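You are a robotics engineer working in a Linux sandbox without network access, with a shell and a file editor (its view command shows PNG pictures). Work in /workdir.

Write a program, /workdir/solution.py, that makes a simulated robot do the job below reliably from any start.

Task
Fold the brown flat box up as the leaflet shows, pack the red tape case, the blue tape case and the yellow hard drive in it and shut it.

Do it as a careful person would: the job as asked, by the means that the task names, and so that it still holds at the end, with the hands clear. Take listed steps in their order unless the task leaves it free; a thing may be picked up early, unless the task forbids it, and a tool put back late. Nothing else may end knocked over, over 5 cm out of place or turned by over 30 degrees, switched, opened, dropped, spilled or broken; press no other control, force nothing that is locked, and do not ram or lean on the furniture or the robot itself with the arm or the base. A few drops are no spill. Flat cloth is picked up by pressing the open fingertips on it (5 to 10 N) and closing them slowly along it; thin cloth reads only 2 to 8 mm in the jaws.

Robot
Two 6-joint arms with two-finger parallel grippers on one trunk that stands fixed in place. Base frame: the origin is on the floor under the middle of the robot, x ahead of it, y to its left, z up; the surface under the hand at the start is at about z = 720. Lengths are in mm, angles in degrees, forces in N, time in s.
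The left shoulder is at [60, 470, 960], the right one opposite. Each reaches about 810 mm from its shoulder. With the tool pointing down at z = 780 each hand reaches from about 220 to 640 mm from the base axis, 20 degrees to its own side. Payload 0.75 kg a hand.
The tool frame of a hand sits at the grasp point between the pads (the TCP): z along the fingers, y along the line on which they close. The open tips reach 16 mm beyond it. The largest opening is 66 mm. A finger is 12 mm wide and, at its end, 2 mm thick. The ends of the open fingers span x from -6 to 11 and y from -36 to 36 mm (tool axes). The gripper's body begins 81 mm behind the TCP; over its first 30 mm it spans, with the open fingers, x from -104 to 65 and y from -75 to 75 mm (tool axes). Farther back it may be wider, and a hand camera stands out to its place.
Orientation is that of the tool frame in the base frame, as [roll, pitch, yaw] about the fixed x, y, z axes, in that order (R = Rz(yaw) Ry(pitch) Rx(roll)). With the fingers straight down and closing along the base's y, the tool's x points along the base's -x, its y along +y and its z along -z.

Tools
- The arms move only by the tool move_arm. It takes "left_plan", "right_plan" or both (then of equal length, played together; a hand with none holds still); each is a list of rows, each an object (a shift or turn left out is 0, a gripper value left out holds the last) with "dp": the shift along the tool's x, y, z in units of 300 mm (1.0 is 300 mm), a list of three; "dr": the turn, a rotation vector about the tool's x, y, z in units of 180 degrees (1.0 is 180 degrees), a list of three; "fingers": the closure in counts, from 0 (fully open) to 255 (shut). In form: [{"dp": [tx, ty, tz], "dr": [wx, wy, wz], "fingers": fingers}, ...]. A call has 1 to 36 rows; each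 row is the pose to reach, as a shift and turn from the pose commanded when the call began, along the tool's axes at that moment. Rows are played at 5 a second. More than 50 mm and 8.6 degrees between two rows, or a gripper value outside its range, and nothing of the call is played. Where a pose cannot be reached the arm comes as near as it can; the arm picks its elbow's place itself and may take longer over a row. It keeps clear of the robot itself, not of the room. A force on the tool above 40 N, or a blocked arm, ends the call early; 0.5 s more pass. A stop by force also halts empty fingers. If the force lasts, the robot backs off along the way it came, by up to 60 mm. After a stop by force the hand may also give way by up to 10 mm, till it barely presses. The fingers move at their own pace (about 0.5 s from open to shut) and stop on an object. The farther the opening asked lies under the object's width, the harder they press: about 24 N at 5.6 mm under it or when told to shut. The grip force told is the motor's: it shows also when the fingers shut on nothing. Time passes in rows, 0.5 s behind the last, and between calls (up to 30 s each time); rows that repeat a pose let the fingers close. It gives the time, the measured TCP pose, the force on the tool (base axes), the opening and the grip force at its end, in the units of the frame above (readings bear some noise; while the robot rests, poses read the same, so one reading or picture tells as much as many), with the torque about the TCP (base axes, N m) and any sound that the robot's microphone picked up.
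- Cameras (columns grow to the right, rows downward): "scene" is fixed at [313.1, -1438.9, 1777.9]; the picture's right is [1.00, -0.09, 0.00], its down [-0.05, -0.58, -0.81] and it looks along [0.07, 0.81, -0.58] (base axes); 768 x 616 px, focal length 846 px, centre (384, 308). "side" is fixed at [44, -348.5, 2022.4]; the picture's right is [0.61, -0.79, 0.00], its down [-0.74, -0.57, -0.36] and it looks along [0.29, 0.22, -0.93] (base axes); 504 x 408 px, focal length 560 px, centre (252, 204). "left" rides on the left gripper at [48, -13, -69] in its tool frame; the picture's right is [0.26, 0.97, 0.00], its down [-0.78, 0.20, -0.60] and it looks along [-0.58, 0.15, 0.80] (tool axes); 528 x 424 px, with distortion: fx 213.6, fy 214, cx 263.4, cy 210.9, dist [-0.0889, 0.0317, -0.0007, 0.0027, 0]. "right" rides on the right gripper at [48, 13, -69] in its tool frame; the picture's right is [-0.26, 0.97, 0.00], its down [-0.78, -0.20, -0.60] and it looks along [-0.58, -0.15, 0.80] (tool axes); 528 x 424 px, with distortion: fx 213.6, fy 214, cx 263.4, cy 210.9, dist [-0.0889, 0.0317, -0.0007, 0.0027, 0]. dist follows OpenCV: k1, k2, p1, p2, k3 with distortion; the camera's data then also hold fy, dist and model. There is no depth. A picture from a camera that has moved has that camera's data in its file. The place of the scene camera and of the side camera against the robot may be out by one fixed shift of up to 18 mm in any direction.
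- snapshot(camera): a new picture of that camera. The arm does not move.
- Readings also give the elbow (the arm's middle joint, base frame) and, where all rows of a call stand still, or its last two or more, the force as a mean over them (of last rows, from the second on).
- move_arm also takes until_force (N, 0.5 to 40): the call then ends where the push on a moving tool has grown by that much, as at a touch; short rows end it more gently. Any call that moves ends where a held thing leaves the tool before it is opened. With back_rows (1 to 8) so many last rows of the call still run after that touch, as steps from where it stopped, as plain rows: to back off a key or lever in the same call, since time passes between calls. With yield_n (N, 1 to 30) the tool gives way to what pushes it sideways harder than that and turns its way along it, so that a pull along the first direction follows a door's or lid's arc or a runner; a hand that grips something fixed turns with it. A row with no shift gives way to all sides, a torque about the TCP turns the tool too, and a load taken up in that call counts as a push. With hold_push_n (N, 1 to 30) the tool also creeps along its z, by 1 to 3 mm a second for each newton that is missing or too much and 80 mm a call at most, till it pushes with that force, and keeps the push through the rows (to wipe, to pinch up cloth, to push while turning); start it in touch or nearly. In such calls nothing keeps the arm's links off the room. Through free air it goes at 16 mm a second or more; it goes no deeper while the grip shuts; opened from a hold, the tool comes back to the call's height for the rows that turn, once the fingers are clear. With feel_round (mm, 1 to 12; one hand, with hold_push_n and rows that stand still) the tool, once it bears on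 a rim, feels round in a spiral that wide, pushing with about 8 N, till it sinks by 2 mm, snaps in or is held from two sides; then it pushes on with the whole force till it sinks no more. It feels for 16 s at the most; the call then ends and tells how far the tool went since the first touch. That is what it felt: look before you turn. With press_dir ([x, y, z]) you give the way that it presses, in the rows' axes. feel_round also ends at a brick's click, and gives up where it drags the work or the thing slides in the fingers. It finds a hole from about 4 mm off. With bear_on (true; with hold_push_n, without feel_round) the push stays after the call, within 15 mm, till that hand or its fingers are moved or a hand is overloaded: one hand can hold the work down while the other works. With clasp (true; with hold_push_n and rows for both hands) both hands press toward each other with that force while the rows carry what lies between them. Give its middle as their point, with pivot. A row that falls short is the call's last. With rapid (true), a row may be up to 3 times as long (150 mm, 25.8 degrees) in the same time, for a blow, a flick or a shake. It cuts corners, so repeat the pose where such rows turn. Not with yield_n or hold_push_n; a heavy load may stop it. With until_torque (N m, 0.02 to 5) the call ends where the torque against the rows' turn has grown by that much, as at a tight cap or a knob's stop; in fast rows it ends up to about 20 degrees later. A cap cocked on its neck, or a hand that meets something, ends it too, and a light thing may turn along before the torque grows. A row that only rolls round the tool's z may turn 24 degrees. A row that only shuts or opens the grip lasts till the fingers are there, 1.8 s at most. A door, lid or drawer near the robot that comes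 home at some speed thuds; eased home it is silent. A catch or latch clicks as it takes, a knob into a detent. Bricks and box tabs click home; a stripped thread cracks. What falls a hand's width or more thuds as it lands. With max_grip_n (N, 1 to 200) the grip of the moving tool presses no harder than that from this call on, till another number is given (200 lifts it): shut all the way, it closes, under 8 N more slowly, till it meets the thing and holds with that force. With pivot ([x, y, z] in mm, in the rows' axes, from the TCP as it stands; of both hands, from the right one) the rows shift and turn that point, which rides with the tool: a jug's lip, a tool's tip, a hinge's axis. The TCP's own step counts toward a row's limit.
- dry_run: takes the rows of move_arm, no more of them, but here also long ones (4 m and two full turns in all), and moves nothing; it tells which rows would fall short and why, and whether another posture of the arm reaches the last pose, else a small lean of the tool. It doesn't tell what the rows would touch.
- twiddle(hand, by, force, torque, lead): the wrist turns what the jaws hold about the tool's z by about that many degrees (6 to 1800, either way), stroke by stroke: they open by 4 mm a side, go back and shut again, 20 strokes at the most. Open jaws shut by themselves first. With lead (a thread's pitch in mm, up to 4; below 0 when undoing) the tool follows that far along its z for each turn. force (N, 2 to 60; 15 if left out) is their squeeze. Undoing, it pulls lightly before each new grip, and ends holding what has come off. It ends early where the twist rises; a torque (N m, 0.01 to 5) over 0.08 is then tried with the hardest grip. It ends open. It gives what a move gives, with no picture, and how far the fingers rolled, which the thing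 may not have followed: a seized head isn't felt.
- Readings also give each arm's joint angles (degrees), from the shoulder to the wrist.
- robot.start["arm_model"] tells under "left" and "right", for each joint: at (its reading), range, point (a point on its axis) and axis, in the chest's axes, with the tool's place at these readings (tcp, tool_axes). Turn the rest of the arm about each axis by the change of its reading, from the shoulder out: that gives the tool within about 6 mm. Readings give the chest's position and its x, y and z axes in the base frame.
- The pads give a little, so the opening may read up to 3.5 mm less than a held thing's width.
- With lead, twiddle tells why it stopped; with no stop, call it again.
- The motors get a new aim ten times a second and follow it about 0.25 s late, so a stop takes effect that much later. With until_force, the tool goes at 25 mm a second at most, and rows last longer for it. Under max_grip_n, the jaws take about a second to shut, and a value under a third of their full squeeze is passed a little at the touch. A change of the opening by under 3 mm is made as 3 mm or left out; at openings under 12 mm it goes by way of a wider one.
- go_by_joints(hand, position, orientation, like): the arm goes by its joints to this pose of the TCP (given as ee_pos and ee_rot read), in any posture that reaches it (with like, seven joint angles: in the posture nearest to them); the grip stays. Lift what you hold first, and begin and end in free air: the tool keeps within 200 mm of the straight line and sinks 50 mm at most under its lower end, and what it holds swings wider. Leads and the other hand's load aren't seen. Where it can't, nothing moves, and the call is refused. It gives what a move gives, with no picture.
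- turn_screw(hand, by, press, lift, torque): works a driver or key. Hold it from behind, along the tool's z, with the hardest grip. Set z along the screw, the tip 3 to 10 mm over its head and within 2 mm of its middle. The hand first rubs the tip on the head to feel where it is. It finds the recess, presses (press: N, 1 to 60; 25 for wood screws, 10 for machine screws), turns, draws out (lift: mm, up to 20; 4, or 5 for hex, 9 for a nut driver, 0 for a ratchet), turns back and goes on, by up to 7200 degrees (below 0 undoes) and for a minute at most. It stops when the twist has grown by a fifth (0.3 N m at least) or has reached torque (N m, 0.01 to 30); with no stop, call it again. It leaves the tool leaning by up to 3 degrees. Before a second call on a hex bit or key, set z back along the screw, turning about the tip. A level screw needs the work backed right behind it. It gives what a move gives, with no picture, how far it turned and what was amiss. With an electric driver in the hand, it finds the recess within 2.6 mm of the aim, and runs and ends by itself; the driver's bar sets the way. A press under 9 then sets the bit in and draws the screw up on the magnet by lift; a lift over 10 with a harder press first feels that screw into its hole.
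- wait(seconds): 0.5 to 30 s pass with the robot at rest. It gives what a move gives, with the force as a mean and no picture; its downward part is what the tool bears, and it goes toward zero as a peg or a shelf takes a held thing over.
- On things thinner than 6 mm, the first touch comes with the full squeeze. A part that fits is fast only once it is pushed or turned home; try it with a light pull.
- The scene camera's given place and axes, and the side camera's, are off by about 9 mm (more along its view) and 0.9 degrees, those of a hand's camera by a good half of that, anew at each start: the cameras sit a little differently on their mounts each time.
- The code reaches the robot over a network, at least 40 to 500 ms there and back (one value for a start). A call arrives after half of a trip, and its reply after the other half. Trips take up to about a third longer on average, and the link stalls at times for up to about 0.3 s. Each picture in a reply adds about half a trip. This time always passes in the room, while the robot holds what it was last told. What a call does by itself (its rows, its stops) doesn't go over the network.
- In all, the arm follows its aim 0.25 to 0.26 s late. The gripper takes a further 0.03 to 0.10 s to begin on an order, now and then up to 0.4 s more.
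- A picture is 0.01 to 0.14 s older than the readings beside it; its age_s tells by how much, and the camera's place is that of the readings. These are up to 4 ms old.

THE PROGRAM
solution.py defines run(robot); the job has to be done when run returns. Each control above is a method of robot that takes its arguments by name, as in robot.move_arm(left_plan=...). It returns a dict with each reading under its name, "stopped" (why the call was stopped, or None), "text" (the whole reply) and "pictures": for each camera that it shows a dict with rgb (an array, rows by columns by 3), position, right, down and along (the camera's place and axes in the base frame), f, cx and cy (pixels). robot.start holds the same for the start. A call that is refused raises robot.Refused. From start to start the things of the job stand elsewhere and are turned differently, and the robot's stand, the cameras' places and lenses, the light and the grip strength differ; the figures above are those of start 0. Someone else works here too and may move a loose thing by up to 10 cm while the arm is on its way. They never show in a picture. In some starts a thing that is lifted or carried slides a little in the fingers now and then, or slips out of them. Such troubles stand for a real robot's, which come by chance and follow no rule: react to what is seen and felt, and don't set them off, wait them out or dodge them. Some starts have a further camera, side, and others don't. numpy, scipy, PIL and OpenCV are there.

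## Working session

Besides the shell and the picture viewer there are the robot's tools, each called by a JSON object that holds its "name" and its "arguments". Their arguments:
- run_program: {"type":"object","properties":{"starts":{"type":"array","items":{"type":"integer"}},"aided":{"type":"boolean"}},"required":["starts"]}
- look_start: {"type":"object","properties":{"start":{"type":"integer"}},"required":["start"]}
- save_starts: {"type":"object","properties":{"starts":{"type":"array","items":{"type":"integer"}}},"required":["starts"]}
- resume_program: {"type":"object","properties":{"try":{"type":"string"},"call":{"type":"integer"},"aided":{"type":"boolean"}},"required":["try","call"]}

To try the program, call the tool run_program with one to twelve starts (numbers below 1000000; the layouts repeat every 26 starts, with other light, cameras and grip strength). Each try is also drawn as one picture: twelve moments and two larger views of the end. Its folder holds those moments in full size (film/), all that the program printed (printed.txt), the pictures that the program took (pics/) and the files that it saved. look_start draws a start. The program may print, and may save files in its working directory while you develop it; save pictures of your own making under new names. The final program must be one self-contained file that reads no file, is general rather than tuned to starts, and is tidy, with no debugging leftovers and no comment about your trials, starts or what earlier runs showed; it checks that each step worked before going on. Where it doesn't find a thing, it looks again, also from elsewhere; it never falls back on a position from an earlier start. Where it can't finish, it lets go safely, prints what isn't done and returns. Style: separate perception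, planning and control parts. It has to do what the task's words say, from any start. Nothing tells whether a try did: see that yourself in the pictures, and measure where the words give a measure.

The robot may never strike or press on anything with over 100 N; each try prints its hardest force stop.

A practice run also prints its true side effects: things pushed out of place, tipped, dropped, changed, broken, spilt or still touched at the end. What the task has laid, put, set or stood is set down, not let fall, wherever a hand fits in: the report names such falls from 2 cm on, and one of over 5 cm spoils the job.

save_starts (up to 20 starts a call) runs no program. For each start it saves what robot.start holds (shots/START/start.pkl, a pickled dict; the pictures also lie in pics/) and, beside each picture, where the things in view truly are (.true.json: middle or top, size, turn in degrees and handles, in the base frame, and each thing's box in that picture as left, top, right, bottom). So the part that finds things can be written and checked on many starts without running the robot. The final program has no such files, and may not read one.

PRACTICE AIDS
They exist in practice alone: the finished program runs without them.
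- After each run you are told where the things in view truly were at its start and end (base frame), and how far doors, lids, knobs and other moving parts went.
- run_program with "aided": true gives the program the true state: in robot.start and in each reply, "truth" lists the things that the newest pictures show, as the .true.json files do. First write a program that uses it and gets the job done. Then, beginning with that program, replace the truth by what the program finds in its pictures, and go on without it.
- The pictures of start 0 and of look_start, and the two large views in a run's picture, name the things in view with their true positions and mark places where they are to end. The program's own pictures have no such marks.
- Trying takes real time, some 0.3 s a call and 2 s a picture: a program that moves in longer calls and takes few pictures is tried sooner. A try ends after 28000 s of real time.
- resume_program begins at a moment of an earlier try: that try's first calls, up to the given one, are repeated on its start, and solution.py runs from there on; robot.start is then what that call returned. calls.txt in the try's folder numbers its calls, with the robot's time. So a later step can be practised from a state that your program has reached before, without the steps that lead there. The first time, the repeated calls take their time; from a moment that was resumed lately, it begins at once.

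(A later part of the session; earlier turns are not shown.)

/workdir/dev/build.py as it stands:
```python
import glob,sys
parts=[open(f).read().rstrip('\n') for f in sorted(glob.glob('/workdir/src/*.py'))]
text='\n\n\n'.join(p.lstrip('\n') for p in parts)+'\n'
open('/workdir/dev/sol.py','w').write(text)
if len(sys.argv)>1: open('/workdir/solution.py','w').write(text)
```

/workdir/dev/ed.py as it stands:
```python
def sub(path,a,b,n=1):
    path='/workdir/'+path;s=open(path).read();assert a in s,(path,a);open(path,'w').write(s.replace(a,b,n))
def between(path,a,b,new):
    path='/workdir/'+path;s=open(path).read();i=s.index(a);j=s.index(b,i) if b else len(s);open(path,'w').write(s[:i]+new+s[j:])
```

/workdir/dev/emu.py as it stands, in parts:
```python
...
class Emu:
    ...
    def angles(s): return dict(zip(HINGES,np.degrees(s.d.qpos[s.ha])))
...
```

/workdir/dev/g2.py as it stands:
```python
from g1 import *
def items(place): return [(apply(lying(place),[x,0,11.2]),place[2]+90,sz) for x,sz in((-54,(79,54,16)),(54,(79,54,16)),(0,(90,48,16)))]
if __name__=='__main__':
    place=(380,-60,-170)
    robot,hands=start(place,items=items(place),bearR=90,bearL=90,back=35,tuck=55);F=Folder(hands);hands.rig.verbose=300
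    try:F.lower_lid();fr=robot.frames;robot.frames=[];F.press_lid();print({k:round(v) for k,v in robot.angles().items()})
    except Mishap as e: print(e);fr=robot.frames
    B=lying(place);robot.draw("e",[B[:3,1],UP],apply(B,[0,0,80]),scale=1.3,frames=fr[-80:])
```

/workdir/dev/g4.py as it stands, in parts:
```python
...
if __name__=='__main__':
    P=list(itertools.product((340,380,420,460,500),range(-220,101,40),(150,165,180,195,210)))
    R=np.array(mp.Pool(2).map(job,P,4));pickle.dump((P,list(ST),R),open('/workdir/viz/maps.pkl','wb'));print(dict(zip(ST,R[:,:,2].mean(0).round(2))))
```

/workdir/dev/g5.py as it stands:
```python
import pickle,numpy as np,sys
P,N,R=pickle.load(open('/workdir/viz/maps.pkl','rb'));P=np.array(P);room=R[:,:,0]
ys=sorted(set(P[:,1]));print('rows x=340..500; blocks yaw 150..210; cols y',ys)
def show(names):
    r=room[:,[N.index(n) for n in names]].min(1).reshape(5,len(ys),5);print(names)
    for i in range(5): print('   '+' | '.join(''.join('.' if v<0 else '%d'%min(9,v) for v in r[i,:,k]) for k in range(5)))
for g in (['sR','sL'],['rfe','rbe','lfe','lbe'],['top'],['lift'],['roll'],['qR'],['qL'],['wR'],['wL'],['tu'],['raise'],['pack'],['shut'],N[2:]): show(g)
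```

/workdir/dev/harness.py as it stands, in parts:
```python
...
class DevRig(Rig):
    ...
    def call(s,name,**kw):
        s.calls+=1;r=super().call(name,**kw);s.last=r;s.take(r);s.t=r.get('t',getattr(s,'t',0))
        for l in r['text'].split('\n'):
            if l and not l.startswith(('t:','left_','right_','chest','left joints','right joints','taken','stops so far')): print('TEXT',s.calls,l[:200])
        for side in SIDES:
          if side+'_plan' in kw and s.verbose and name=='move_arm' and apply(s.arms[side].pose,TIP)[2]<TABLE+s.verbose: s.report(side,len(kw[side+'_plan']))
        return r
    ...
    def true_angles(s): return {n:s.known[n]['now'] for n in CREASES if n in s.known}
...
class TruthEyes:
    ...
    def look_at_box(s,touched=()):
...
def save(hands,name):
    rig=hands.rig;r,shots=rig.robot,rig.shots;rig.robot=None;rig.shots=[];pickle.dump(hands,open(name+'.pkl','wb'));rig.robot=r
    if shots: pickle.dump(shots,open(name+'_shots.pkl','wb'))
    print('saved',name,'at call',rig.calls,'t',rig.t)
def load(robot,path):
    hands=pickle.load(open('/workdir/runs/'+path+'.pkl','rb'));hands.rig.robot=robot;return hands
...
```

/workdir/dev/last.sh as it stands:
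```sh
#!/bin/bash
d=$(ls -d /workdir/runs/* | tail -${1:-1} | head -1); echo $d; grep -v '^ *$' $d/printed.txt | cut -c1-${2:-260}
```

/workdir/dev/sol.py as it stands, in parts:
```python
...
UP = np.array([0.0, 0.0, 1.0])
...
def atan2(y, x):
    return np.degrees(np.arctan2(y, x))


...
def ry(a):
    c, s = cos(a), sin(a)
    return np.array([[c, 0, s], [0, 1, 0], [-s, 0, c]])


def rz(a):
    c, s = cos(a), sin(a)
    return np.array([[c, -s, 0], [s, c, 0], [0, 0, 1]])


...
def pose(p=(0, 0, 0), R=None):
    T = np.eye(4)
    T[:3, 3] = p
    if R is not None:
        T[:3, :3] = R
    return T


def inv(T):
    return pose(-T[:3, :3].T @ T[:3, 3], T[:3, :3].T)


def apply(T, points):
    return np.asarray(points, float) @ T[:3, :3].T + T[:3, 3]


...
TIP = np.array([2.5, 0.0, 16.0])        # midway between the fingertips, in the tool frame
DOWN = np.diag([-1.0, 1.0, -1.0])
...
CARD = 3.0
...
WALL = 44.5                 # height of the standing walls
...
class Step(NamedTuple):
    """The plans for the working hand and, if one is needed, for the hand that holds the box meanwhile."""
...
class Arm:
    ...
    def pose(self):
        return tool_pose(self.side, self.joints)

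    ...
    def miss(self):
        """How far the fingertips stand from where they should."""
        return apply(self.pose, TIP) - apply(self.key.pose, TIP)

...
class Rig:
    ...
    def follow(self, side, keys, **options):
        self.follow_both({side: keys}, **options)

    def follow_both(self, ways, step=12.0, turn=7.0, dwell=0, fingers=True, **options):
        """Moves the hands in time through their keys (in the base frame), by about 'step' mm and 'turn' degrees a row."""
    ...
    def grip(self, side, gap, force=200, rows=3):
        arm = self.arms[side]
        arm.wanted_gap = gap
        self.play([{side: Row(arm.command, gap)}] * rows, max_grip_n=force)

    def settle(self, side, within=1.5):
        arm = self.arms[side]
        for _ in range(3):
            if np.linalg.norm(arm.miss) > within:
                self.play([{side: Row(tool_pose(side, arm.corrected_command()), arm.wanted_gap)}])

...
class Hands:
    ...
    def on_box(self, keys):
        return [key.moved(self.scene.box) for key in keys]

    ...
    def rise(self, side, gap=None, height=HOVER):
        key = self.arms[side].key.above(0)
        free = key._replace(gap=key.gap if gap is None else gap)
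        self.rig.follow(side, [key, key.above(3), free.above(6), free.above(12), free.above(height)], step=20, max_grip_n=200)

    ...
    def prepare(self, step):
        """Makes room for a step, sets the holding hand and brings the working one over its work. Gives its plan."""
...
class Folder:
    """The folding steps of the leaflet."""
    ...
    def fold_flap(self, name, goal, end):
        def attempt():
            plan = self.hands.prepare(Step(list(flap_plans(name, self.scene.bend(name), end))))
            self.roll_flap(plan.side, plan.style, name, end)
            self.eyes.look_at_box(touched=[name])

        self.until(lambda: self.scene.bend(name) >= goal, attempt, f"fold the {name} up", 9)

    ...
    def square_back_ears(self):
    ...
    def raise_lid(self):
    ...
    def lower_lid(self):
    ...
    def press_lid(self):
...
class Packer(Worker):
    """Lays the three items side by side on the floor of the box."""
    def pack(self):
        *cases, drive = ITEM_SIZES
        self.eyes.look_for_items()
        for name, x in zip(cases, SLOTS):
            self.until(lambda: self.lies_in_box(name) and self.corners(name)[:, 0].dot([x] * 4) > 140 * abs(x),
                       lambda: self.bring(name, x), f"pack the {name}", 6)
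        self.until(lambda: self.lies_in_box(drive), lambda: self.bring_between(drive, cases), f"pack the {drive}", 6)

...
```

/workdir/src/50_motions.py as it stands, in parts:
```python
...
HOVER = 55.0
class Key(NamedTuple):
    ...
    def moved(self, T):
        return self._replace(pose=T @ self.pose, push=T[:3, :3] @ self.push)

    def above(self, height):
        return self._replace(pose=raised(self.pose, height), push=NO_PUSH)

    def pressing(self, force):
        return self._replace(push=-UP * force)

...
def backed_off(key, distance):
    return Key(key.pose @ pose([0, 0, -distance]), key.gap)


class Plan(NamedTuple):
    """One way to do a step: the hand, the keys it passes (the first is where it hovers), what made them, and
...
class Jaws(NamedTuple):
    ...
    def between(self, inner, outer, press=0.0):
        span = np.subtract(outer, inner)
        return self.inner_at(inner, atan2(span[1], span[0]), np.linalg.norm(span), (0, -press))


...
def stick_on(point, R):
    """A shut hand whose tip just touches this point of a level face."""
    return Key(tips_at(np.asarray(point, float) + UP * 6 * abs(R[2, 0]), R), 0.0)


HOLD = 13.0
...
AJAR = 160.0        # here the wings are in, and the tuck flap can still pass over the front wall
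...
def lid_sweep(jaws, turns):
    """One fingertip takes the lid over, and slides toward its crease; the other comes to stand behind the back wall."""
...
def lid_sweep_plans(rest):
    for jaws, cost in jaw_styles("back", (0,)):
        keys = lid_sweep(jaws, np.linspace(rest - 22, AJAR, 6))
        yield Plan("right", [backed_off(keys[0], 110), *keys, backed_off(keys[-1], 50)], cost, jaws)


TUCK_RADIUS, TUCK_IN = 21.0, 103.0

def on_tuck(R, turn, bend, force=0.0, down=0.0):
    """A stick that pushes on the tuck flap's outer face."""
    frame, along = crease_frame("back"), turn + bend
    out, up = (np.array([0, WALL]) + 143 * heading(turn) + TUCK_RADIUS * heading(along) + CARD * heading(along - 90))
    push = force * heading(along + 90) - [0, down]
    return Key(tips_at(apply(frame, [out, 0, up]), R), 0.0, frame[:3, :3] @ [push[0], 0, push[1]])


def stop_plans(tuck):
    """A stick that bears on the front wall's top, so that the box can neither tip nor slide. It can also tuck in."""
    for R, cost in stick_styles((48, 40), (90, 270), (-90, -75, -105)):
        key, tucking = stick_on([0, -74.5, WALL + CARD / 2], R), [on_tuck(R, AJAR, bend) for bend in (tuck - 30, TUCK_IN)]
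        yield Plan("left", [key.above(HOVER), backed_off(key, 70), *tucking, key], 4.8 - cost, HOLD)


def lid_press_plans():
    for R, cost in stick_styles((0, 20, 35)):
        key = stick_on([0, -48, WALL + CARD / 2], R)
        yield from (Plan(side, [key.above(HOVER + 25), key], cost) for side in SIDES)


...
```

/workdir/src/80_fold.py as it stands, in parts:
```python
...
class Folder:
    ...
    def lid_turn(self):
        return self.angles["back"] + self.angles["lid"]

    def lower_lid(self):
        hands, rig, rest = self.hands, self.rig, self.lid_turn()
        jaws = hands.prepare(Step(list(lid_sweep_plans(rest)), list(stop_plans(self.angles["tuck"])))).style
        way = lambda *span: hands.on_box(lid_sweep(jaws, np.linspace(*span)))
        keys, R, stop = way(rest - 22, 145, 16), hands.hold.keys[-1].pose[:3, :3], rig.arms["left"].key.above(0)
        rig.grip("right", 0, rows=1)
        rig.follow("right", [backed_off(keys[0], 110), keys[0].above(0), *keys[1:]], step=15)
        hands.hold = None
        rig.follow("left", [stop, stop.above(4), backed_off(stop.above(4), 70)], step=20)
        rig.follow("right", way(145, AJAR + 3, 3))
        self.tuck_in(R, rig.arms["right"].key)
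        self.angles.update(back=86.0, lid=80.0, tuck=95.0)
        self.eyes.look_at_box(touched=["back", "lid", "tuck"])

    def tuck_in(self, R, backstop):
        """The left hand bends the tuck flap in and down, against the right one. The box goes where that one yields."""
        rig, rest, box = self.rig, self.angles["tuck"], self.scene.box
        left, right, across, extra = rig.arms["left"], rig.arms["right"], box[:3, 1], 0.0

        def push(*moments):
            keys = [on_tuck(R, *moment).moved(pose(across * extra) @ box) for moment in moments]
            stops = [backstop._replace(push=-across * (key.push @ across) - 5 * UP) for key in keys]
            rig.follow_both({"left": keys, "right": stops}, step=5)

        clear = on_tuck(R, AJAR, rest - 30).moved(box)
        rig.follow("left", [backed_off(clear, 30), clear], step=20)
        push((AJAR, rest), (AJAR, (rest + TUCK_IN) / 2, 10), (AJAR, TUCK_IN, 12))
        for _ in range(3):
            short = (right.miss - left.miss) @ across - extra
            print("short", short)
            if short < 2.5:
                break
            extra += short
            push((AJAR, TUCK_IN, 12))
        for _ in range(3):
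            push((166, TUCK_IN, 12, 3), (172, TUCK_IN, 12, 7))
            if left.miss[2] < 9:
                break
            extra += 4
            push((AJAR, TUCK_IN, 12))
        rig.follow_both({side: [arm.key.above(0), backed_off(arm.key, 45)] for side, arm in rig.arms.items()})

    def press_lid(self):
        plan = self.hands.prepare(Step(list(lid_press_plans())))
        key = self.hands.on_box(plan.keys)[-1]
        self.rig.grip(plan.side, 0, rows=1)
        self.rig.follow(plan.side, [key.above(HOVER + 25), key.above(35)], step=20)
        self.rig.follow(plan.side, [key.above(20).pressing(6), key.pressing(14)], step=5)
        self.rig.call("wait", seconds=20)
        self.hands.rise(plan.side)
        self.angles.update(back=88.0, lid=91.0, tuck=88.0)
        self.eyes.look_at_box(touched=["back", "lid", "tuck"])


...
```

```bash
cd /workdir/dev; PYTHONPATH=. python3 /tmp/p1.py; python3 build.py; sed -i "s/(340,380,420,460,500)/(300,340,380,420,460)/" g4.py; sed -i 's/x=340..500/x=300..460/' g5.py; time python3 g4.py; python3 g5.py
```

```text
{'sR': np.float64(0.01), 'sL': np.float64(0.0), 'rfe': np.float64(0.06), 'rbe': np.float64(0.05), 'lfe': np.float64(0.08), 'lbe': np.float64(0.07), 'top': np.float64(0.0), 'lift': np.float64(0.1), 'roll': np.float64(0.1), 'qR': np.float64(0.21), 'qL': np.float64(0.2), 'wR': np.float64(0.0), 'wL': np.float64(0.0), 'tu': np.float64(0.0), 'raise': np.float64(0.1), 'pack': np.float64(0.0), 'shut': np.float64(0.01)}
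rows x=300..460; blocks yaw 150..210; cols y [np.int64(-220), np.int64(-180), np.int64(-140), np.int64(-100), np.int64(-60), np.int64(-20), np.int64(20), np.int64(60), np.int64(100)]
['sR', 'sL']
   ......... | ......... | ......... | ......... | .........
   000....00 | ......... | ......... | ......... | 00000....
   999942... | 777.....2 | ......... | 1772..... | 111...249
   9999333.. | 999633... | 9960....0 | 13....336 | 11...3339
   998551... | 98551.... | 75....... | .......15 | ......155
['rfe', 'rbe', 'lfe', 'lbe']
   ......... | ......... | ......... | ......... | .........
   ......... | ......... | ......... | ......... | .........
   ......... | ......... | ...000000 | ......... | .........
   ......... | .....1999 | ...699996 | ..19991.. | .........
   ......... | .......24 | ....2992. | ...42.... | .........
['top']
   999149999 | 999..6999 | 9999..999 | 99991.399 | 6661..399
   995.09999 | 999..5999 | 9998..999 | 99999.399 | 999980.89
   95...9999 | 995..0999 | 999...699 | 99999..99 | 999999.29
   9....1999 | 98....799 | 993....99 | 99990..39 | 999992..6
   ......599 | 8......99 | 977....39 | 9999....7 | 99999....
['lift']
   ..5999990 | ..0674200 | ...099999 | ....69999 | ....99999
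   ..7999999 | ...177999 | ...069999 | ....09999 | ....09999
   ..0999999 | ....97999 | ...429999 | ....26999 | .....7999
   ..2999999 | ....19999 | ....46999 | .....4999 | ......999
   ...699996 | ....59999 | ....22998 | .....9487 | ......594
['roll']
   ..7222222 | ..0644567 | ...999999 | ...899999 | ...555555
   ..7800099 | ...979999 | ...199999 | ....99999 | ...199999
   ..1999722 | ...197999 | ...389999 | ....39978 | ....79999
   ...499666 | ...486778 | ....69999 | ....99999 | .....9999
   ...499996 | ....89999 | .....9995 | ....03996 | .....3793
['qR']
   ......... | ......... | ......... | .13999986 | .33117777
   ......... | ......... | ...333539 | ..3555593 | ..3055999
   ......... | .....2553 | ....39999 | ...355999 | ..3315599
   .......3. | .....043. | ....0399. | ....35999 | ...333999
   ......... | ......0.. | .....039. | .....3999 | ....33999
['qL']
   ..3222222 | .12222203 | ..22220.. | .00...0.. | .00......
   ..1622213 | ..3222233 | ..222003. | ..0200.1. | ..00.....
   ..1444123 | ...66609. | ..3666470 | ..06644.0 | ..00.4500
   ...899992 | ...399992 | ...369926 | ...04498. | ...3415.0
   ...09998. | ....59962 | ...04947. | ...3427.. | ...122...
['wR']
   ......... | ......... | ......... | ......... | 9999995..
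   ......... | ......... | ......... | 999999996 | 999992...
   ......... | ......... | 846888886 | 99999992. | 9994.....
   ......... | 22222222. | 999999998 | 999953... | 96.......
   999999970 | 999999999 | 99999993. | 850...... | .........
['wL']
   ......... | ......... | 666255555 | 999999999 | 9999993..
   ......... | 999999999 | 999999999 | 99999999. | 999992...
   999999999 | 999999999 | 999999999 | 9999994.. | 9995.....
   999999999 | 999999999 | 99999999. | 99992.... | .........
   999999999 | 999999999 | 9999693.. | 873...... | .........
['tu']
   ......... | 999999999 | 999999999 | 999999999 | 999999999
   666666666 | 999999999 | 999999999 | 999999999 | 999999999
   999999999 | 999999999 | 999999999 | 999999999 | 999999999
   999999990 | 999999999 | 999999999 | 999999999 | 999999999
   99999995. | 999999992 | 999999998 | 999999997 | 99999999.
['raise']
   ..577776. | .132269.. | ...222... | ....22... | ...499999
   ..59999.. | ..5999... | ..3995... | ...554999 | ...457999
   ..2999... | ...89.... | ..393999. | ...352990 | ..3245799
   ...89.... | ...5.11.. | ....129.. | ....3599. | ...344291
   ...0..02. | ......... | .....11.. | .....190. | ....3599.
['pack']
   ......999 | .....4999 | .....9999 | .....9999 | ....19999
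   ......799 | ......999 | ......999 | .....4999 | .....9999
   .......99 | .......99 | ......299 | ......999 | ......999
   ........9 | ........9 | .......49 | .......99 | .......99
   ......... | ......... | ........2 | ........8 | ........9
['shut']
   ......... | ......... | 999999999 | 999999999 | .........
   ......... | 999999999 | 999999999 | 999999999 | 72.158999
   ..6999999 | 199999999 | 999999999 | 999999999 | 997369999
   ...299999 | .39999999 | 799999999 | 799999999 | 998699999
   ....09999 | ..3999999 | .99999999 | .99999999 | 29999997.
['rfe', 'rbe', 'lfe', 'lbe', 'top', 'lift', 'roll', 'qR', 'qL', 'wR', 'wL', 'tu', 'raise', 'pack', 'shut']
   ......... | ......... | ......... | ......... | .........
   ......... | ......... | ......... | ......... | .........
   ......... | ......... | ......00. | ......... | .........
   ......... | ......... | ......... | ......... | .........
   ......... | ......... | ......... | ......... | .........
real	1m52.569s
user	3m43.334s
sys	0m0.105s
```

```bash
cd /workdir; cat > solution.py <<'EOF'
import sys; sys.path.insert(0,'/workdir/dev')
from harness import *
@guard
def run(robot):
    hands=load(robot,'040_start17/wings'); rig=hands.rig; F=Folder(hands); S=hands.scene; rig.verbose=0
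    print(list(S.bystanders))
    F.fold_flap('tuck',45,100); F.square_back_ears(); F.raise_lid(); save(hands,'raised')
    rig.verbose=70
    Packer(hands).pack(); save(hands,'packed')
    rig.verbose=300
    F.lower_lid(); save(hands,'lowered'); F.press_lid(); save(hands,'shut')
EOF
```

```text
(no output)
```

{"name": "resume_program", "arguments": {"try": "040_start17", "call": 596, "aided": true}}

```text
start 17: the program ran to its end; ended at 1135 s after 315 calls; force stops 1, the hardest at 40 N; side effects: none; picture: runs/043_start17/film.png
truly, at the start (base frame, mm): brown flat box middle [400.0, -77.0, 721.0], turned -178.0 degrees; red tape case middle [481.0, 347.0, 740.0], turned 28.0 degrees; brown flat box inside top [400.0, -79.0, 723.0], turned -178.0 degrees; blue tape case middle [521.0, 272.0, 740.0], turned 28.0 degrees; yellow hard drive middle [561.0, 197.0, 740.0], turned 28.0 degrees; brown flat box right side middle [277.0, -81.0, 721.0], turned to 0.0 degrees (shut 90.0, open 0.0); brown flat box right front ear middle [274.0, 19.0, 721.0], turned to -0.0 degrees (shut 90.0, open 0.0); brown flat box right back ear middle [280.0, -178.0, 721.0], turned to 0.0 degrees (shut 90.0, open 0.0); brown flat box front wall middle [397.0, 21.0, 721.0], turned to -0.0 degrees (shut 90.0, open 0.0); brown flat box wall top middle [397.0, 46.0, 721.0], turned to -0.0 degrees (shut 90.0, open 0.0); brown flat box back wall middle [403.0, -176.0, 721.0], turned to -0.0 degrees (shut 90.0, open 0.0); brown flat box inner wall middle [396.0, 70.0, 721.0], turned to 0.0 degrees (shut 90.0, open 0.0); brown flat box right lid wing middle [293.0, -275.0, 721.0], turned to 0.0 degrees (shut 90.0, open 0.0); brown flat box lid middle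 [406.0, -269.0, 721.0], turned to 0.0 degrees (shut 90.0, open 0.0); brown flat box left side middle [523.0, -74.0, 721.0], turned to 0.0 degrees (shut 90.0, open 0.0); small work board middle [521.0, 272.0, 726.0], turned 28.0 degrees
truly, at the end (base frame, mm): brown flat box middle [360.0, 66.0, 721.0], turned -171.0 degrees; red tape case middle [296.0, 52.0, 731.0], turned 99.0 degrees; brown flat box inside top [360.0, 64.0, 723.0], turned -171.0 degrees; blue tape case middle [421.0, 74.0, 731.0], turned 100.0 degrees; yellow hard drive middle [357.0, 62.0, 731.0], turned 98.0 degrees; brown flat box wall top middle [349.0, 138.0, 764.0], turned to 91.5 degrees (shut 90.0, open 0.0); brown flat box inner wall middle [349.0, 135.0, 743.0], turned to 87.6 degrees (shut 90.0, open 0.0); brown flat box front wall middle [348.0, 142.0, 743.0], turned to 89.3 degrees (shut 90.0, open 0.0); brown flat box lid flap middle [370.0, 0.0, 908.0], turned to 30.5 degrees (shut 90.0, open 0.0); brown flat box lid middle [373.0, -24.0, 825.0], turned to 50.2 degrees (shut 90.0, open 0.0); brown flat box left side middle [460.0, 81.0, 743.0], turned to 90.4 degrees (shut 90.0, open 0.0); brown flat box right side middle [259.0, 50.0, 743.0], turned to 90.2 degrees (shut 90.0, open 0.0); brown flat box left lid wing middle [467.0, 7.0, 825.0], turned to 90.7 degrees (shut 90.0, open 0.0); brown flat box right lid wing middle [275.0, -22.0, 825.0], turned to 90.1 degrees (shut 90.0, open 0.0); brown flat box back wall middle [373.0, -24.0, 738.0], turned to 50.5 degrees (shut 90.0, open 0.0); brown flat box left back ear middle [447.0, 4.0, 743.0], turned to 89.0 degrees (shut 90.0, open 0.0)
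truly, parts that move: brown flat box right side turns from 90 (shut) to 0 (open) degrees: 0 at the start, 0 to 90.4 on the way, 90.2 at the end; brown flat box right front ear turns from 90 (shut) to 0 (open) degrees: -0 at the start, -0 to 89.6 on the way, 89.6 at the end; brown flat box right back ear turns from 90 (shut) to 0 (open) degrees: 0 at the start, 0 to 159.6 on the way, 88 at the end; brown flat box front wall turns from 90 (shut) to 0 (open) degrees: -0 at the start, -0 to 89.4 on the way, 89.3 at the end; brown flat box wall top turns from 90 (shut) to 0 (open) degrees: -0 at the start, -0 to 91.5 on the way, 91.5 at the end; brown flat box back wall turns from 90 (shut) to 0 (open) degrees: -0 at the start, -0.8 to 90.6 on the way, 50.5 at the end; brown flat box inner wall turns from 90 (shut) to 0 (open) degrees: 0 at the start, 0 to 98.2 on the way, 87.6 at the end; brown flat box right lid wing turns from 90 (shut) to 0 (open) degrees: 0 at the start, 0 to 160 on the way, 90.1 at the end
```

```bash
cd /workdir; dev/last.sh 1 170
```

```text
/workdir/runs/043_start17
['leads', 'board']
615 look box [331, 28] -164.0 tu=25
632 look box [331, 31] -164.0 tu=58
656 look box [331, 31] -164.0 rbe=84
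669 look box [331, 31] -164.0 rbe=88
711 look box [359, 62] -180.0 in=98 lbe=86
727 look box [359, 62] -180.0 lbe=90
769 look box [359, 60] -172.0 ba=27 rw=90
saved raised at call 770 t 972.4
774 items
780 items
782 l4 tip [-161 -269 28] miss [-2 -0 0] F [-2 0 2] gap 66 | box [359, 59] -172.0 
783 l1 tip [-159 -269 26] miss [1 -0 -2] F [-5 2 -3] gap 66 | box [359, 59] -172.0 
784 l1 tip [-159 -268 28] miss [1 1 -0] F [0 -0 -2] gap 66 | box [359, 59] -172.0 
785 l2 tip [-162 -266 21] miss [-2 2 1] F [5 -2 1] gap 66 | box [359, 59] -172.0 
786 l4 tip [-162 -267 20] miss [-2 2 -0] F [2 -2 3] gap 53 | box [359, 59] -172.0 
787 l27 tip [49 2 66] miss [-1 -1 -2] F [2 -5 -1] gap 53 | box [359, 59] -172.0 
792 l4 tip [50 3 32] miss [0 -0 -1] F [-0 1 0] gap 53 | box [359, 59] -172.0 
793 l4 tip [51 3 13] miss [1 0 2] F [1 -3 14] gap 53 | box [359, 59] -172.0 
794 l3 tip [50 1 7] miss [1 -2 -4] F [-0 2 0] gap 61 | box [358, 59] -172.0 
799 items r [ 51.   3.   3. -90.]
804 items r [ 51.   3.   3. -90.]
805 l4 tip [-192 -190 27] miss [-1 -1 -1] F [-2 1 1] gap 66 | box [358, 59] -172.0 
806 l1 tip [-191 -188 27] miss [0 0 -1] F [-6 3 -2] gap 66 | box [358, 59] -172.0 
807 l2 tip [-188 -189 17] miss [3 -0 -3] F [3 -2 2] gap 66 | box [358, 59] -172.0 
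808 l4 tip [-188 -189 15] miss [3 -0 -5] F [1 -1 3] gap 53 | box [358, 59] -172.0 
809 l21 tip [-48 2 66] miss [2 -1 -2] F [4 -7 -0] gap 53 | box [358, 59] -172.0 
814 l4 tip [-48 4 31] miss [2 1 -2] F [-1 1 1] gap 53 | box [358, 59] -172.0 
815 l1 tip [-50 2 30] miss [0 -1 -3] F [-5 6 -3] gap 53 | box [358, 59] -172.0 
816 l1 tip [-50 3 33] miss [0 -0 0] F [2 -0 -3] gap 53 | box [358, 59] -172.0 
817 l4 tip [-51 4 8] miss [-1 1 -3] F [-1 1 2] gap 53 | box [358, 59] -172.0 
818 l3 tip [-51 4 6] miss [-1 1 -5] F [1 -2 1] gap 61 | box [358, 59] -172.0 
823 items r [ 51.   3.   3. -90.] b [-50.   1.   3. -90.]
830 l4 tip [2 3 18] miss [2 0 -1] F [-1 -0 2] gap 0 | box [358, 59] -172.0 
831 l1 tip [0 3 17] miss [0 0 -2] F [-1 2 -2] gap 0 | box [358, 59] -172.0 
832 l1 tip [0 2 19] miss [0 -1 -0] F [-2 4 -2] gap 0 | box [358, 59] -172.0 
833 l2 tip [-0 2 10] miss [-0 -1 -1] F [0 -0 2] gap 0 | box [358, 59] -172.0 
834 l2 tip [-1 2 9] miss [-1 -1 -2] F [-0 -1 2] gap 30 | box [358, 59] -172.0 
835 l2 tip [-1 1 8] miss [-1 -2 -3] F [1 -2 2] gap 44 | box [358, 59] -172.0 
836 l2 tip [-0 1 8] miss [-0 -2 -3] F [3 -3 1] gap 58 | box [358, 59] -172.0 
837 l7 tip [-2 2 67] miss [-2 -1 1] F [1 -2 -3] gap 44 | box [358, 59] -172.0 
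841 items r [ 63.   4.   3. -89.] b [-63.   1.   3. -88.]
846 items r [ 63.   5.   3. -89.] b [-63.   1.   3. -88.]
848 l4 tip [-221 -109 26] miss [-0 -0 -2] F [-1 2 1] gap 66 | box [358, 59] -172.0 
849 l1 tip [-220 -110 24] miss [1 -1 -4] F [-5 5 -2] gap 66 | box [358, 59] -172.0 
850 l1 tip [-221 -108 30] miss [-1 0 2] F [-0 0 -3] gap 66 | box [358, 59] -172.0 
851 l1 tip [-221 -110 30] miss [-1 -1 2] F [4 -4 2] gap 66 | box [358, 59] -172.0 
852 l2 tip [-221 -109 18] miss [-1 -0 -2] F [3 -3 1] gap 66 | box [358, 59] -172.0 
853 l4 tip [-223 -108 18] miss [-2 1 -2] F [5 -4 2] gap 47 | box [358, 59] -172.0 
854 l21 tip [1 3 67] miss [1 -0 -1] F [5 -9 -1] gap 47 | box [358, 59] -172.0 
859 l4 tip [2 3 29] miss [2 0 -4] F [0 0 0] gap 47 | box [358, 59] -172.0 
860 l1 tip [1 2 28] miss [0 -1 -5] F [-4 8 -3] gap 47 | box [358, 59] -172.0 
861 l1 tip [0 4 36] miss [-0 1 3] F [-1 -0 -2] gap 47 | box [358, 59] -172.0 
862 l1 tip [-0 5 34] miss [-0 2 1] F [-1 1 1] gap 47 | box [358, 59] -172.0 
863 l4 tip [2 2 11] miss [2 -1 -0] F [0 -1 12] gap 47 | box [358, 59] -172.0 
864 l3 tip [1 2 7] miss [1 -1 -4] F [-1 3 3] gap 55 | box [358, 59] -172.0 
869 items r [ 65.   4.   3. -90.] b [-63.   1.   3. -88.] y [ 2.  3.  3. 89.]
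saved packed at call 869 t 1065.5
875 l2 tip [-2 -76 101] miss [-2 -1 -0] F [-2 1 -3] gap 0 | box [358, 59] -172.0 
876 l4 tip [-2 -74 54] miss [-2 0 0] F [4 -2 2] gap 0 | box [358, 59] -172.0 
877 l4 tip [-1 -75 46] miss [-1 0 0] F [-1 5 16] gap 0 | box [358, 59] -172.0 
883 r1 tip [-3 288 101] miss [-3 -1 1] F [3 1 1] gap 0 | box [358, 59] -172.0 to=85 in=94
884 r36 tip [2 66 60] miss [2 3 5] F [-0 -1 6] gap 55 | box [358, 60] -172.0 to=91 in=88 ba=91 li=47
885 r1 tip [2 63 52] miss [2 -1 -3] F [3 3 5] gap 55 | box [358, 60] -172.0 li=57
886 l7 tip [-0 -125 96] miss [-1 1 -1] F [-3 2 -2] gap 0 | box [358, 60] -172.0 
887 r3 tip [2 57 38] miss [2 0 -5] F [2 1 6] gap 55 | box [358, 60] -172.0 li=78
888 l4 tip [-2 -79 94] miss [-1 -0 -0] F [2 -2 2] gap 0 | box [358, 60] -172.0 
889 l7 tip [0 -62 76] miss [-5 1 3] F [3 -15 4] gap 0 | box [362, 61] -173.0 ba=86 li=82
889 r7 tip [3 56 40] miss [-1 -1 -3] F [-1 9 -1] gap 56 | box [362, 61] -173.0 
short -1.5845386394529066
890 l6 tip [0 -64 49] miss [-4 3 5] F [6 -13 13] gap 0 | box [362, 59] -172.0 li=92 tu=0
890 r6 tip [2 56 40] miss [-2 0 -3] F [-1 8 -4] gap 56 | box [362, 59] -172.0 
891 l6 tip [1 -93 73] miss [-0 1 -0] F [-2 3 -2] gap 0 | box [360, 66] -171.0 li=80 tu=29
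891 r6 tip [4 89 78] miss [0 1 -2] F [-3 -4 -2] gap 55 | box [360, 66] -171.0 
895 look box [360, 66] -171.0 ba=63 li=57
saved lowered at call 895 t 1098.6
903 l1 tip [0 -48 126] miss [0 -0 -0] F [2 -4 0] gap 0 | box [360, 66] -171.0 ba=50 li=50
904 l4 tip [0 -47 81] miss [0 1 0] F [-0 1 1] gap 0 | box [360, 66] -171.0 
905 l7 tip [6 -57 30] miss [6 -9 -16] F [0 1 2] gap 0 | box [360, 66] -171.0 
907 l8 tip [0 -48 103] miss [0 0 2] F [1 -1 -2] gap 0 | box [360, 66] -171.0 
911 look box [360, 66] -171.0 
saved shut at call 911 t 1133.7
```

View /workdir/runs/043_start17/film.png

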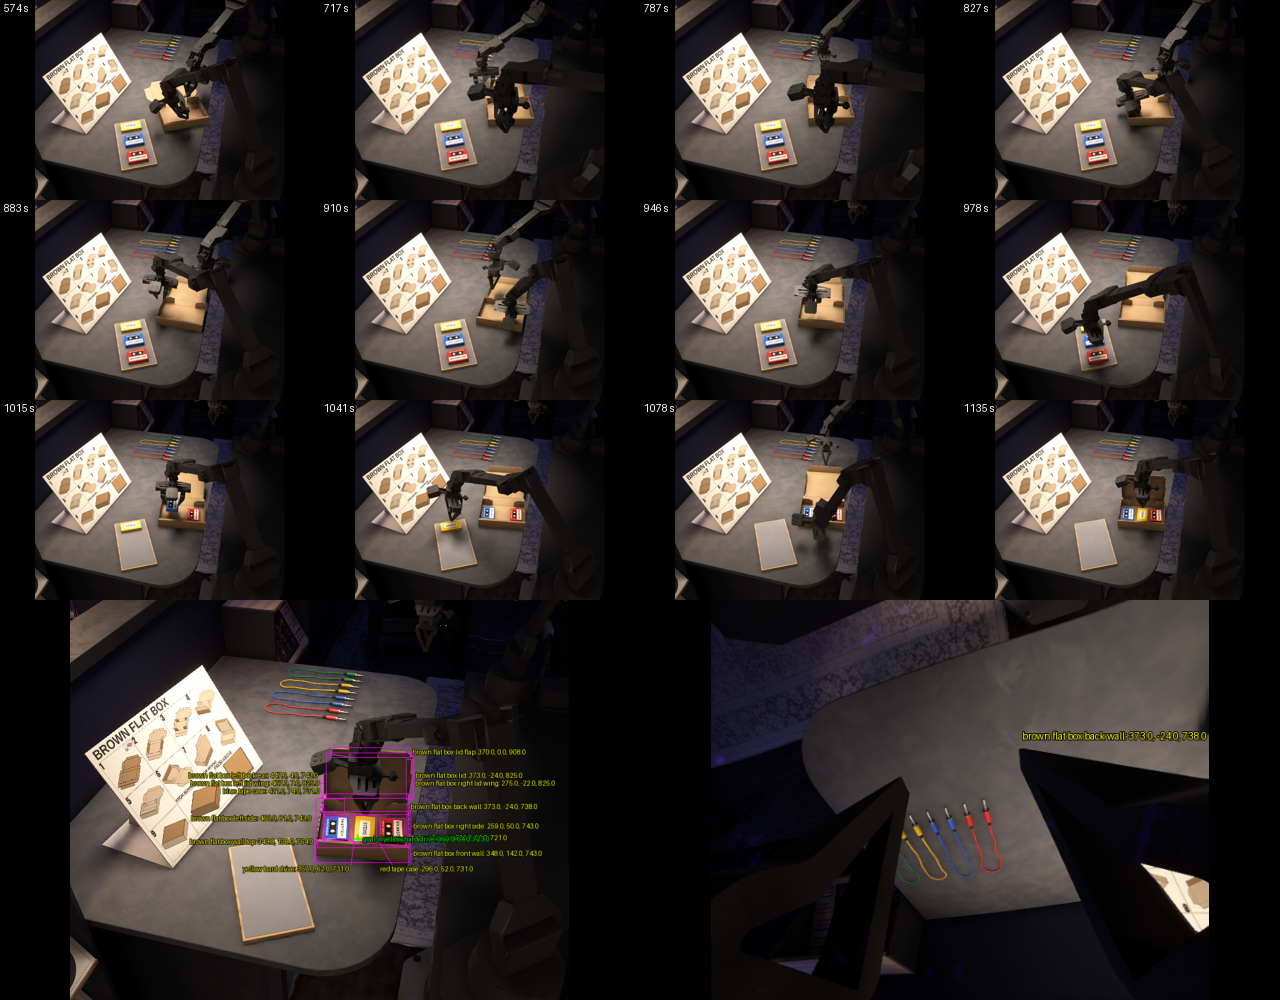

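```bash
cd /workdir/dev; cat > /tmp/p2.py <<'EOF'
from ed import *
between('src/50_motions.py','def stop_plans','def lid_press_plans','''def lid_press(R):
    return stick_on([0, -48, WALL + CARD / 2], R)


def stop_plans(tuck):
    """A stick that bears on the front wall's top, so that the box can neither tip nor slide. It also tucks the
    flap in and presses the lid home."""
    for tilt, bearing, spin in itertools.product((48, 40), (-90, -75, -105), (90, 270)):
        R, steeper = (rz(bearing) @ ry(angle) @ DOWN @ rz(spin) for angle in (tilt, 32))
        key, tucking = stick_on([0, -74.5, WALL + CARD / 2], R), [on_tuck(R, AJAR, bend) for bend in (tuck - 30, TUCK_IN)]
        yield Plan("left", [key.above(HOVER), lid_press(steeper), backed_off(key, 70), *tucking, key], (48 - tilt) / 10, HOLD)


''')
sub('src/50_motions.py','key = stick_on([0, -48, WALL + CARD / 2], R)\n        yield from','key = lid_press(R)\n        yield from')
sub('src/50_motions.py','''TUCK_RADIUS, TUCK_IN''','''def turn_under(jaws, tool, gap):
    """How far the lid is turned while it bears on the inner fingertip of these jaws."""
    out, _, up = apply(inv(jaws.crease) @ tool, TIP - [0, jaws.flip * gap / 2, 0])
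    return atan2(up - WALL - CARD / 2, out) % 360


TUCK_RADIUS, TUCK_IN''')
between('src/80_fold.py','    def lower_lid','    def press_lid','''    def lower_lid(self):
        hands, rig, rest, right = self.hands, self.rig, self.lid_turn(), self.rig.arms["right"]
        jaws = hands.prepare(Step(list(lid_sweep_plans(rest)), list(stop_plans(self.angles["tuck"])))).style
        way = lambda *span: hands.on_box(lid_sweep(jaws, np.linspace(*span)))
        keys, plan, stop = way(rest - 22, 142, 16), hands.hold, rig.arms["left"].key.above(0)
        rig.grip("right", 0, rows=1)
        rig.follow("right", [backed_off(keys[0], 110), keys[0].above(0), *keys[1:]], step=15)
        hands.hold = None
        rig.follow("left", [stop, stop.above(4), backed_off(stop.above(4), 70)], step=20)
        aim = AJAR - 6
        for _ in range(4):
            rig.follow("right", way(aim, aim, 1), step=4)
            turn = turn_under(jaws, inv(self.scene.box) @ right.pose, right.gap)
            if AJAR - 7 < turn < AJAR + 2:
                break
            aim += AJAR - 3 - turn
        self.angles.update(back=90.0, lid=turn - 90)
        print("turn", turn)
        self.eyes.look_at_box(touched=["lid", "tuck"])
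        self.tuck_in(plan.keys[-1].pose[:3, :3], right.key)
        rig.follow("right", way(168, 168, 1), step=4)
        key, left = hands.on_box(plan.keys)[1], rig.arms["left"].key.above(0)
        rig.follow("left", [left, backed_off(left, 12), backed_off(left, 12).above(35), key.above(38)], step=20)
        self.press_home("left", key)
        rig.follow("right", [right.key.above(0), backed_off(right.key, 45)])
        self.release_lid("left")

    def tuck_in(self, R, backstop):
        """The left hand bends the tuck flap in and down, against the right one. The box goes where that one yields."""
        rig, rest, turn, box = self.rig, self.angles["tuck"], self.lid_turn(), self.scene.box
        left, right, across, extra = rig.arms["left"], rig.arms["right"], box[:3, 1], 0.0

        def push(*moments):
            keys = [on_tuck(R, *moment).moved(pose(across * extra) @ box) for moment in moments]
            stops = [backstop._replace(push=-across * (key.push @ across) - 5 * UP) for key in keys]
            rig.follow_both({"left": keys, "right": stops}, step=5)

        clear = on_tuck(R, turn, rest - 30).moved(box)
        rig.follow("left", [backed_off(clear, 30), clear], step=20)
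        rig.settle("left", 2.5)
        push((turn, rest), ((turn + AJAR) / 2, (rest + TUCK_IN) / 2, 10), (AJAR, TUCK_IN, 12))
        for _ in range(3):
            short = (right.miss - left.miss) @ across - extra
            print("short", short)
            if short < 2.5:
                break
            extra += short
            push((AJAR, TUCK_IN, 12))
        for _ in range(3):
            push((166, TUCK_IN, 12, 3), (172, TUCK_IN, 12, 7))
            if left.miss[2] < 9:
                break
            extra += 4
            push((AJAR, TUCK_IN, 12))

    def press_home(self, side, key):
        self.rig.follow(side, [key.above(20).pressing(6), key.pressing(14)], step=5)

    def release_lid(self, side):
        self.rig.call("wait", seconds=20)
        self.hands.rise(side)
        self.angles.update(back=88.0, lid=91.0, tuck=88.0)
        self.eyes.look_at_box(touched=["back", "lid", "tuck"])

''')
between('src/80_fold.py','        self.rig.follow(plan.side, [key.above(20).pressing(6)','HOLDS = ','''        self.press_home(plan.side, key)
        self.release_lid(plan.side)


''')
EOF
PYTHONPATH=. python3 /tmp/p2.py; python3 build.py; sed -i 's/;F.press_lid()//' g2.py; time python3 g2.py | cut -c1-150; cd ..; cat > solution.py <<'EOF'
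import sys; sys.path.insert(0,'/workdir/dev')
from harness import *
@guard
def run(robot):
    hands=load(robot,'043_start17/packed'); rig=hands.rig; F=Folder(hands); S=hands.scene
    rig.verbose=300
    F.lower_lid(); print(rig.true_angles());rig.call('wait',seconds=30);hands.eyes.look_at_box(['lid']); print(rig.true_angles());save(hands,'shut')
EOF
```

```text
4 l2 tip [0 -74 101] miss [0 0 -0] F [0 0 0] gap -2 | box [379, -59] -170.0 fr=90 to=89 in=90 ba=32 tu=55 rs=90 rfe=90 rbe=90 rw=93 ls=90 lfe=90 lbe=9
5 l4 tip [0 -74 54] miss [0 -0 0] F [0 0 0] gap -2 | box [379, -59] -170.0 
6 l4 tip [0 -75 46] miss [0 -0 0] F [-0 -1 13] gap -2 | box [379, -60] -170.0 
9 r1 tip [0 287 113] miss [-0 0 -0] F [0 0 0] gap -2 | box [380, -60] -169.9 
10 r36 tip [-1 60 76] miss [-1 -4 19] F [0 1 6] gap 44 | box [379, -60] -170.0 ba=90 li=39
11 r2 tip [-1 61 60] miss [-1 -3 2] F [-1 0 6] gap 55 | box [379, -60] -170.0 ba=88 li=55
12 l7 tip [-14 -125 97] miss [0 0 0] F [0 0 0] gap -2 | box [379, -60] -170.0 
13 r3 tip [-1 56 53] miss [-1 -2 4] F [1 1 9] gap 55 | box [379, -60] -169.9 li=62
14 r2 tip [-1 55 50] miss [-1 -1 5] F [2 4 12] gap 55 | box [379, -60] -169.9 ba=90 li=65
turn 154.96935700548067
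15 look box [379, -60] -169.9 
16 l5 tip [0 -74 108] miss [-0 -0 0] F [0 0 0] gap -2 | box [379, -60] -169.9 
17 l9 tip [0 -58 81] miss [-4 4 8] F [-2 -13 5] gap -2 | box [382, -58] -170.8 ba=85 li=72 tu=102
17 r9 tip [-0 58 49] miss [-2 -0 4] F [-0 12 -4] gap 56 | box [382, -58] -170.8 
short -3.8562292578601
18 l6 tip [0 -65 45] miss [-4 -1 2] F [-4 -11 7] gap -2 | box [382, -58] -171.2 li=85
18 r6 tip [0 57 50] miss [-1 -1 4] F [-0 11 -2] gap 56 | box [382, -58] -171.2 
19 r2 tip [2 57 36] miss [0 3 -3] F [0 5 6] gap 55 | box [382, -61] -171.5 to=91 tu=93
20 l8 tip [5 -49 84] miss [0 -0 0] F [0 0 0] gap -2 | box [383, -61] -171.6 to=89 in=93 tu=90
21 l8 tip [7 -53 42] miss [2 -4 -4] F [0 -4 14] gap -2 | box [383, -61] -171.7 to=92 in=89 ba=88 li=94 tu=83
22 r5 tip [1 79 76] miss [-0 -0 0] F [0 0 0] gap 55 | box [383, -61] -171.6 
24 l8 tip [5 -51 101] miss [-0 0 0] F [0 0 0] gap -2 | box [383, -62] -171.6 
25 look box [383, -62] -171.6 
{'front': 90, 'top': 90, 'inner': 91, 'back': 88, 'lid': 94, 'tuck': 84, 'sideR': 90, 'fearR': 90, 'bearR': 90, 'wingR': 92, 'sideL': 91, 'fearL': 90,
real	0m24.297s
user	0m24.277s
sys	0m0.096s
```

{"name": "resume_program", "arguments": {"try": "043_start17", "call": 869, "aided": true}}

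```text
start 17: the program ran to its end; ended at 1162 s after 40 calls; force stops 0; side effects: masters lid is still touched; picture: runs/044_start17/film.png
truly, at the start (base frame, mm): brown flat box middle [400.0, -77.0, 721.0], turned -178.0 degrees; red tape case middle [481.0, 347.0, 740.0], turned 28.0 degrees; brown flat box inside top [400.0, -79.0, 723.0], turned -178.0 degrees; blue tape case middle [521.0, 272.0, 740.0], turned 28.0 degrees; yellow hard drive middle [561.0, 197.0, 740.0], turned 28.0 degrees; brown flat box right side middle [277.0, -81.0, 721.0], turned to 0.0 degrees (shut 90.0, open 0.0); brown flat box right front ear middle [274.0, 19.0, 721.0], turned to -0.0 degrees (shut 90.0, open 0.0); brown flat box right back ear middle [280.0, -178.0, 721.0], turned to 0.0 degrees (shut 90.0, open 0.0); brown flat box front wall middle [397.0, 21.0, 721.0], turned to -0.0 degrees (shut 90.0, open 0.0); brown flat box wall top middle [397.0, 46.0, 721.0], turned to -0.0 degrees (shut 90.0, open 0.0); brown flat box back wall middle [403.0, -176.0, 721.0], turned to -0.0 degrees (shut 90.0, open 0.0); brown flat box inner wall middle [396.0, 70.0, 721.0], turned to 0.0 degrees (shut 90.0, open 0.0); brown flat box right lid wing middle [293.0, -275.0, 721.0], turned to 0.0 degrees (shut 90.0, open 0.0); brown flat box lid middle [406.0, -269.0, 721.0], turned to 0.0 degrees (shut 90.0, open 0.0); brown flat box left side middle [523.0, -74.0, 721.0], turned to 0.0 degrees (shut 90.0, open 0.0); small work board middle [521.0, 272.0, 726.0], turned 28.0 degrees
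truly, at the end (base frame, mm): brown flat box middle [359.0, 50.0, 721.0], turned -172.0 degrees; red tape case middle [295.0, 37.0, 731.0], turned 98.0 degrees; brown flat box inside top [359.0, 48.0, 723.0], turned -172.0 degrees; blue tape case middle [421.0, 58.0, 731.0], turned 100.0 degrees; yellow hard drive middle [357.0, 46.0, 731.0], turned 97.0 degrees; brown flat box lid middle [365.0, 2.0, 820.0], turned to 54.3 degrees (shut 90.0, open 0.0); brown flat box lid flap middle [357.0, 61.0, 876.0], turned to 62.5 degrees (shut 90.0, open 0.0); brown flat box back wall middle [370.0, -33.0, 742.0], turned to 71.7 degrees (shut 90.0, open 0.0); brown flat box wall top middle [349.0, 123.0, 764.0], turned to 95.0 degrees (shut 90.0, open 0.0); brown flat box inner wall middle [349.0, 119.0, 743.0], turned to 84.1 degrees (shut 90.0, open 0.0); brown flat box front wall middle [349.0, 126.0, 743.0], turned to 89.4 degrees (shut 90.0, open 0.0); brown flat box left back ear middle [445.0, -13.0, 743.0], turned to 89.0 degrees (shut 90.0, open 0.0); brown flat box left lid wing middle [459.0, 30.0, 813.0], turned to 91.3 degrees (shut 90.0, open 0.0); brown flat box right back ear middle [293.0, -34.0, 743.0], turned to 88.4 degrees (shut 90.0, open 0.0); brown flat box right lid wing middle [267.0, 4.0, 813.0], turned to 90.0 degrees (shut 90.0, open 0.0); brown flat box left side middle [459.0, 64.0, 743.0], turned to 90.4 degrees (shut 90.0, open 0.0)
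truly, parts that move: brown flat box right side turns from 90 (shut) to 0 (open) degrees: 0 at the start, 0 to 90.3 on the way, 90.2 at the end; brown flat box right front ear turns from 90 (shut) to 0 (open) degrees: -0 at the start, -0 to -0 on the way, -0 at the end; brown flat box right back ear turns from 90 (shut) to 0 (open) degrees: 0 at the start, 0 to 159.6 on the way, 88.4 at the end; brown flat box front wall turns from 90 (shut) to 0 (open) degrees: -0 at the start, -0 to 89.4 on the way, 89.4 at the end; brown flat box wall top turns from 90 (shut) to 0 (open) degrees: -0 at the start, -0 to 95 on the way, 95 at the end; brown flat box back wall turns from 90 (shut) to 0 (open) degrees: -0 at the start, -0.8 to 90.7 on the way, 71.7 at the end; brown flat box inner wall turns from 90 (shut) to 0 (open) degrees: 0 at the start, 0 to 97.8 on the way, 84.1 at the end; brown flat box right lid wing turns from 90 (shut) to 0 (open) degrees: 0 at the start, 0 to 95.1 on the way, 90 at the end
```

```bash
cd /workdir; dev/last.sh 1 270
```

```text
/workdir/runs/044_start17
875 l2 tip [-3 -75 101] miss [-3 -1 -0] F [-3 2 -2] gap 0 | box [358, 59] -172.0 
876 l4 tip [-3 -75 54] miss [-3 -1 -0] F [4 -3 2] gap 0 | box [358, 59] -172.0 
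877 l4 tip [-2 -75 46] miss [-2 -0 0] F [-1 0 16] gap 0 | box [358, 59] -172.0 to=84 in=95
883 r1 tip [-3 288 102] miss [-3 -1 1] F [2 0 1] gap 0 | box [358, 59] -172.0 to=87 in=92
884 r36 tip [1 63 73] miss [1 -2 15] F [-1 0 6] gap 42 | box [358, 60] -172.0 to=90 in=89 ba=91 li=38
885 r2 tip [2 63 56] miss [1 -1 -1] F [2 3 6] gap 55 | box [358, 60] -172.0 li=53
886 l7 tip [-14 -123 96] miss [-0 1 -1] F [-3 2 -2] gap 0 | box [358, 60] -172.0 
887 r3 tip [2 58 46] miss [1 -1 -3] F [2 2 6] gap 55 | box [358, 60] -172.0 li=67
turn 158.20401838535707
891 look box [358, 60] -172.0 
892 l4 tip [-1 -77 99] miss [-1 0 -0] F [3 -3 1] gap 0 | box [358, 60] -172.0 
893 l8 tip [-2 -60 76] miss [-4 3 3] F [3 -8 2] gap 0 | box [359, 60] -173.0 ba=85 li=75 tu=104
893 r8 tip [3 57 46] miss [2 -3 -4] F [-1 6 -3] gap 56 | box [359, 60] -173.0 
short -6.1609460073355296
894 l6 tip [1 -61 43] miss [-2 3 0] F [3 -4 2] gap 0 | box [359, 62] -173.0 li=72 tu=90
894 r6 tip [3 57 47] miss [2 -4 -2] F [-1 2 -3] gap 55 | box [359, 62] -173.0 
895 r3 tip [3 54 47] miss [1 -3 8] F [10 8 18] gap 56 | box [360, 63] -173.0 ba=90 li=66 tu=95
896 l8 tip [-1 -51 70] miss [-8 -13 -14] F [-3 -9 -9] gap 0 | box [364, 70] -172.0 li=54 tu=112
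897 l8 tip [1 -56 36] miss [-3 -14 -10] F [-1 -17 18] gap 0 | box [362, 66] -170.0 to=95 in=84 ba=84 li=76
898 r5 tip [5 84 75] miss [0 1 -1] F [-5 -3 -3] gap 55 | box [360, 62] -170.0 
900 l8 tip [-1 -58 101] miss [-0 0 -0] F [2 -1 -2] gap 0 | box [359, 50] -172.0 ba=72 li=56 tu=62
904 look box [359, 50] -172.0 
{'front': 89.4, 'top': 95.0, 'inner': 84.1, 'back': 72.4, 'lid': 55.4, 'tuck': 62.5, 'right side': 90.2, 'right front ear': 89.6, 'right back ear': 88.4, 'right wing': 90.0, 'left side': 90.4, 'left front ear': 89.5, 'left back ear': 89.1, 'left wing': 91.3}
909 look box [359, 50] -172.0 
{'front': 89.4, 'top': 95.0, 'inner': 84.1, 'back': 71.7, 'lid': 54.3, 'tuck': 62.5, 'right side': 90.2, 'right front ear': 89.6, 'right back ear': 88.4, 'right wing': 90.0, 'left side': 90.4, 'left front ear': 89.5, 'left back ear': 89.0, 'left wing': 91.3}
saved shut at call 909 t 1160.6
```

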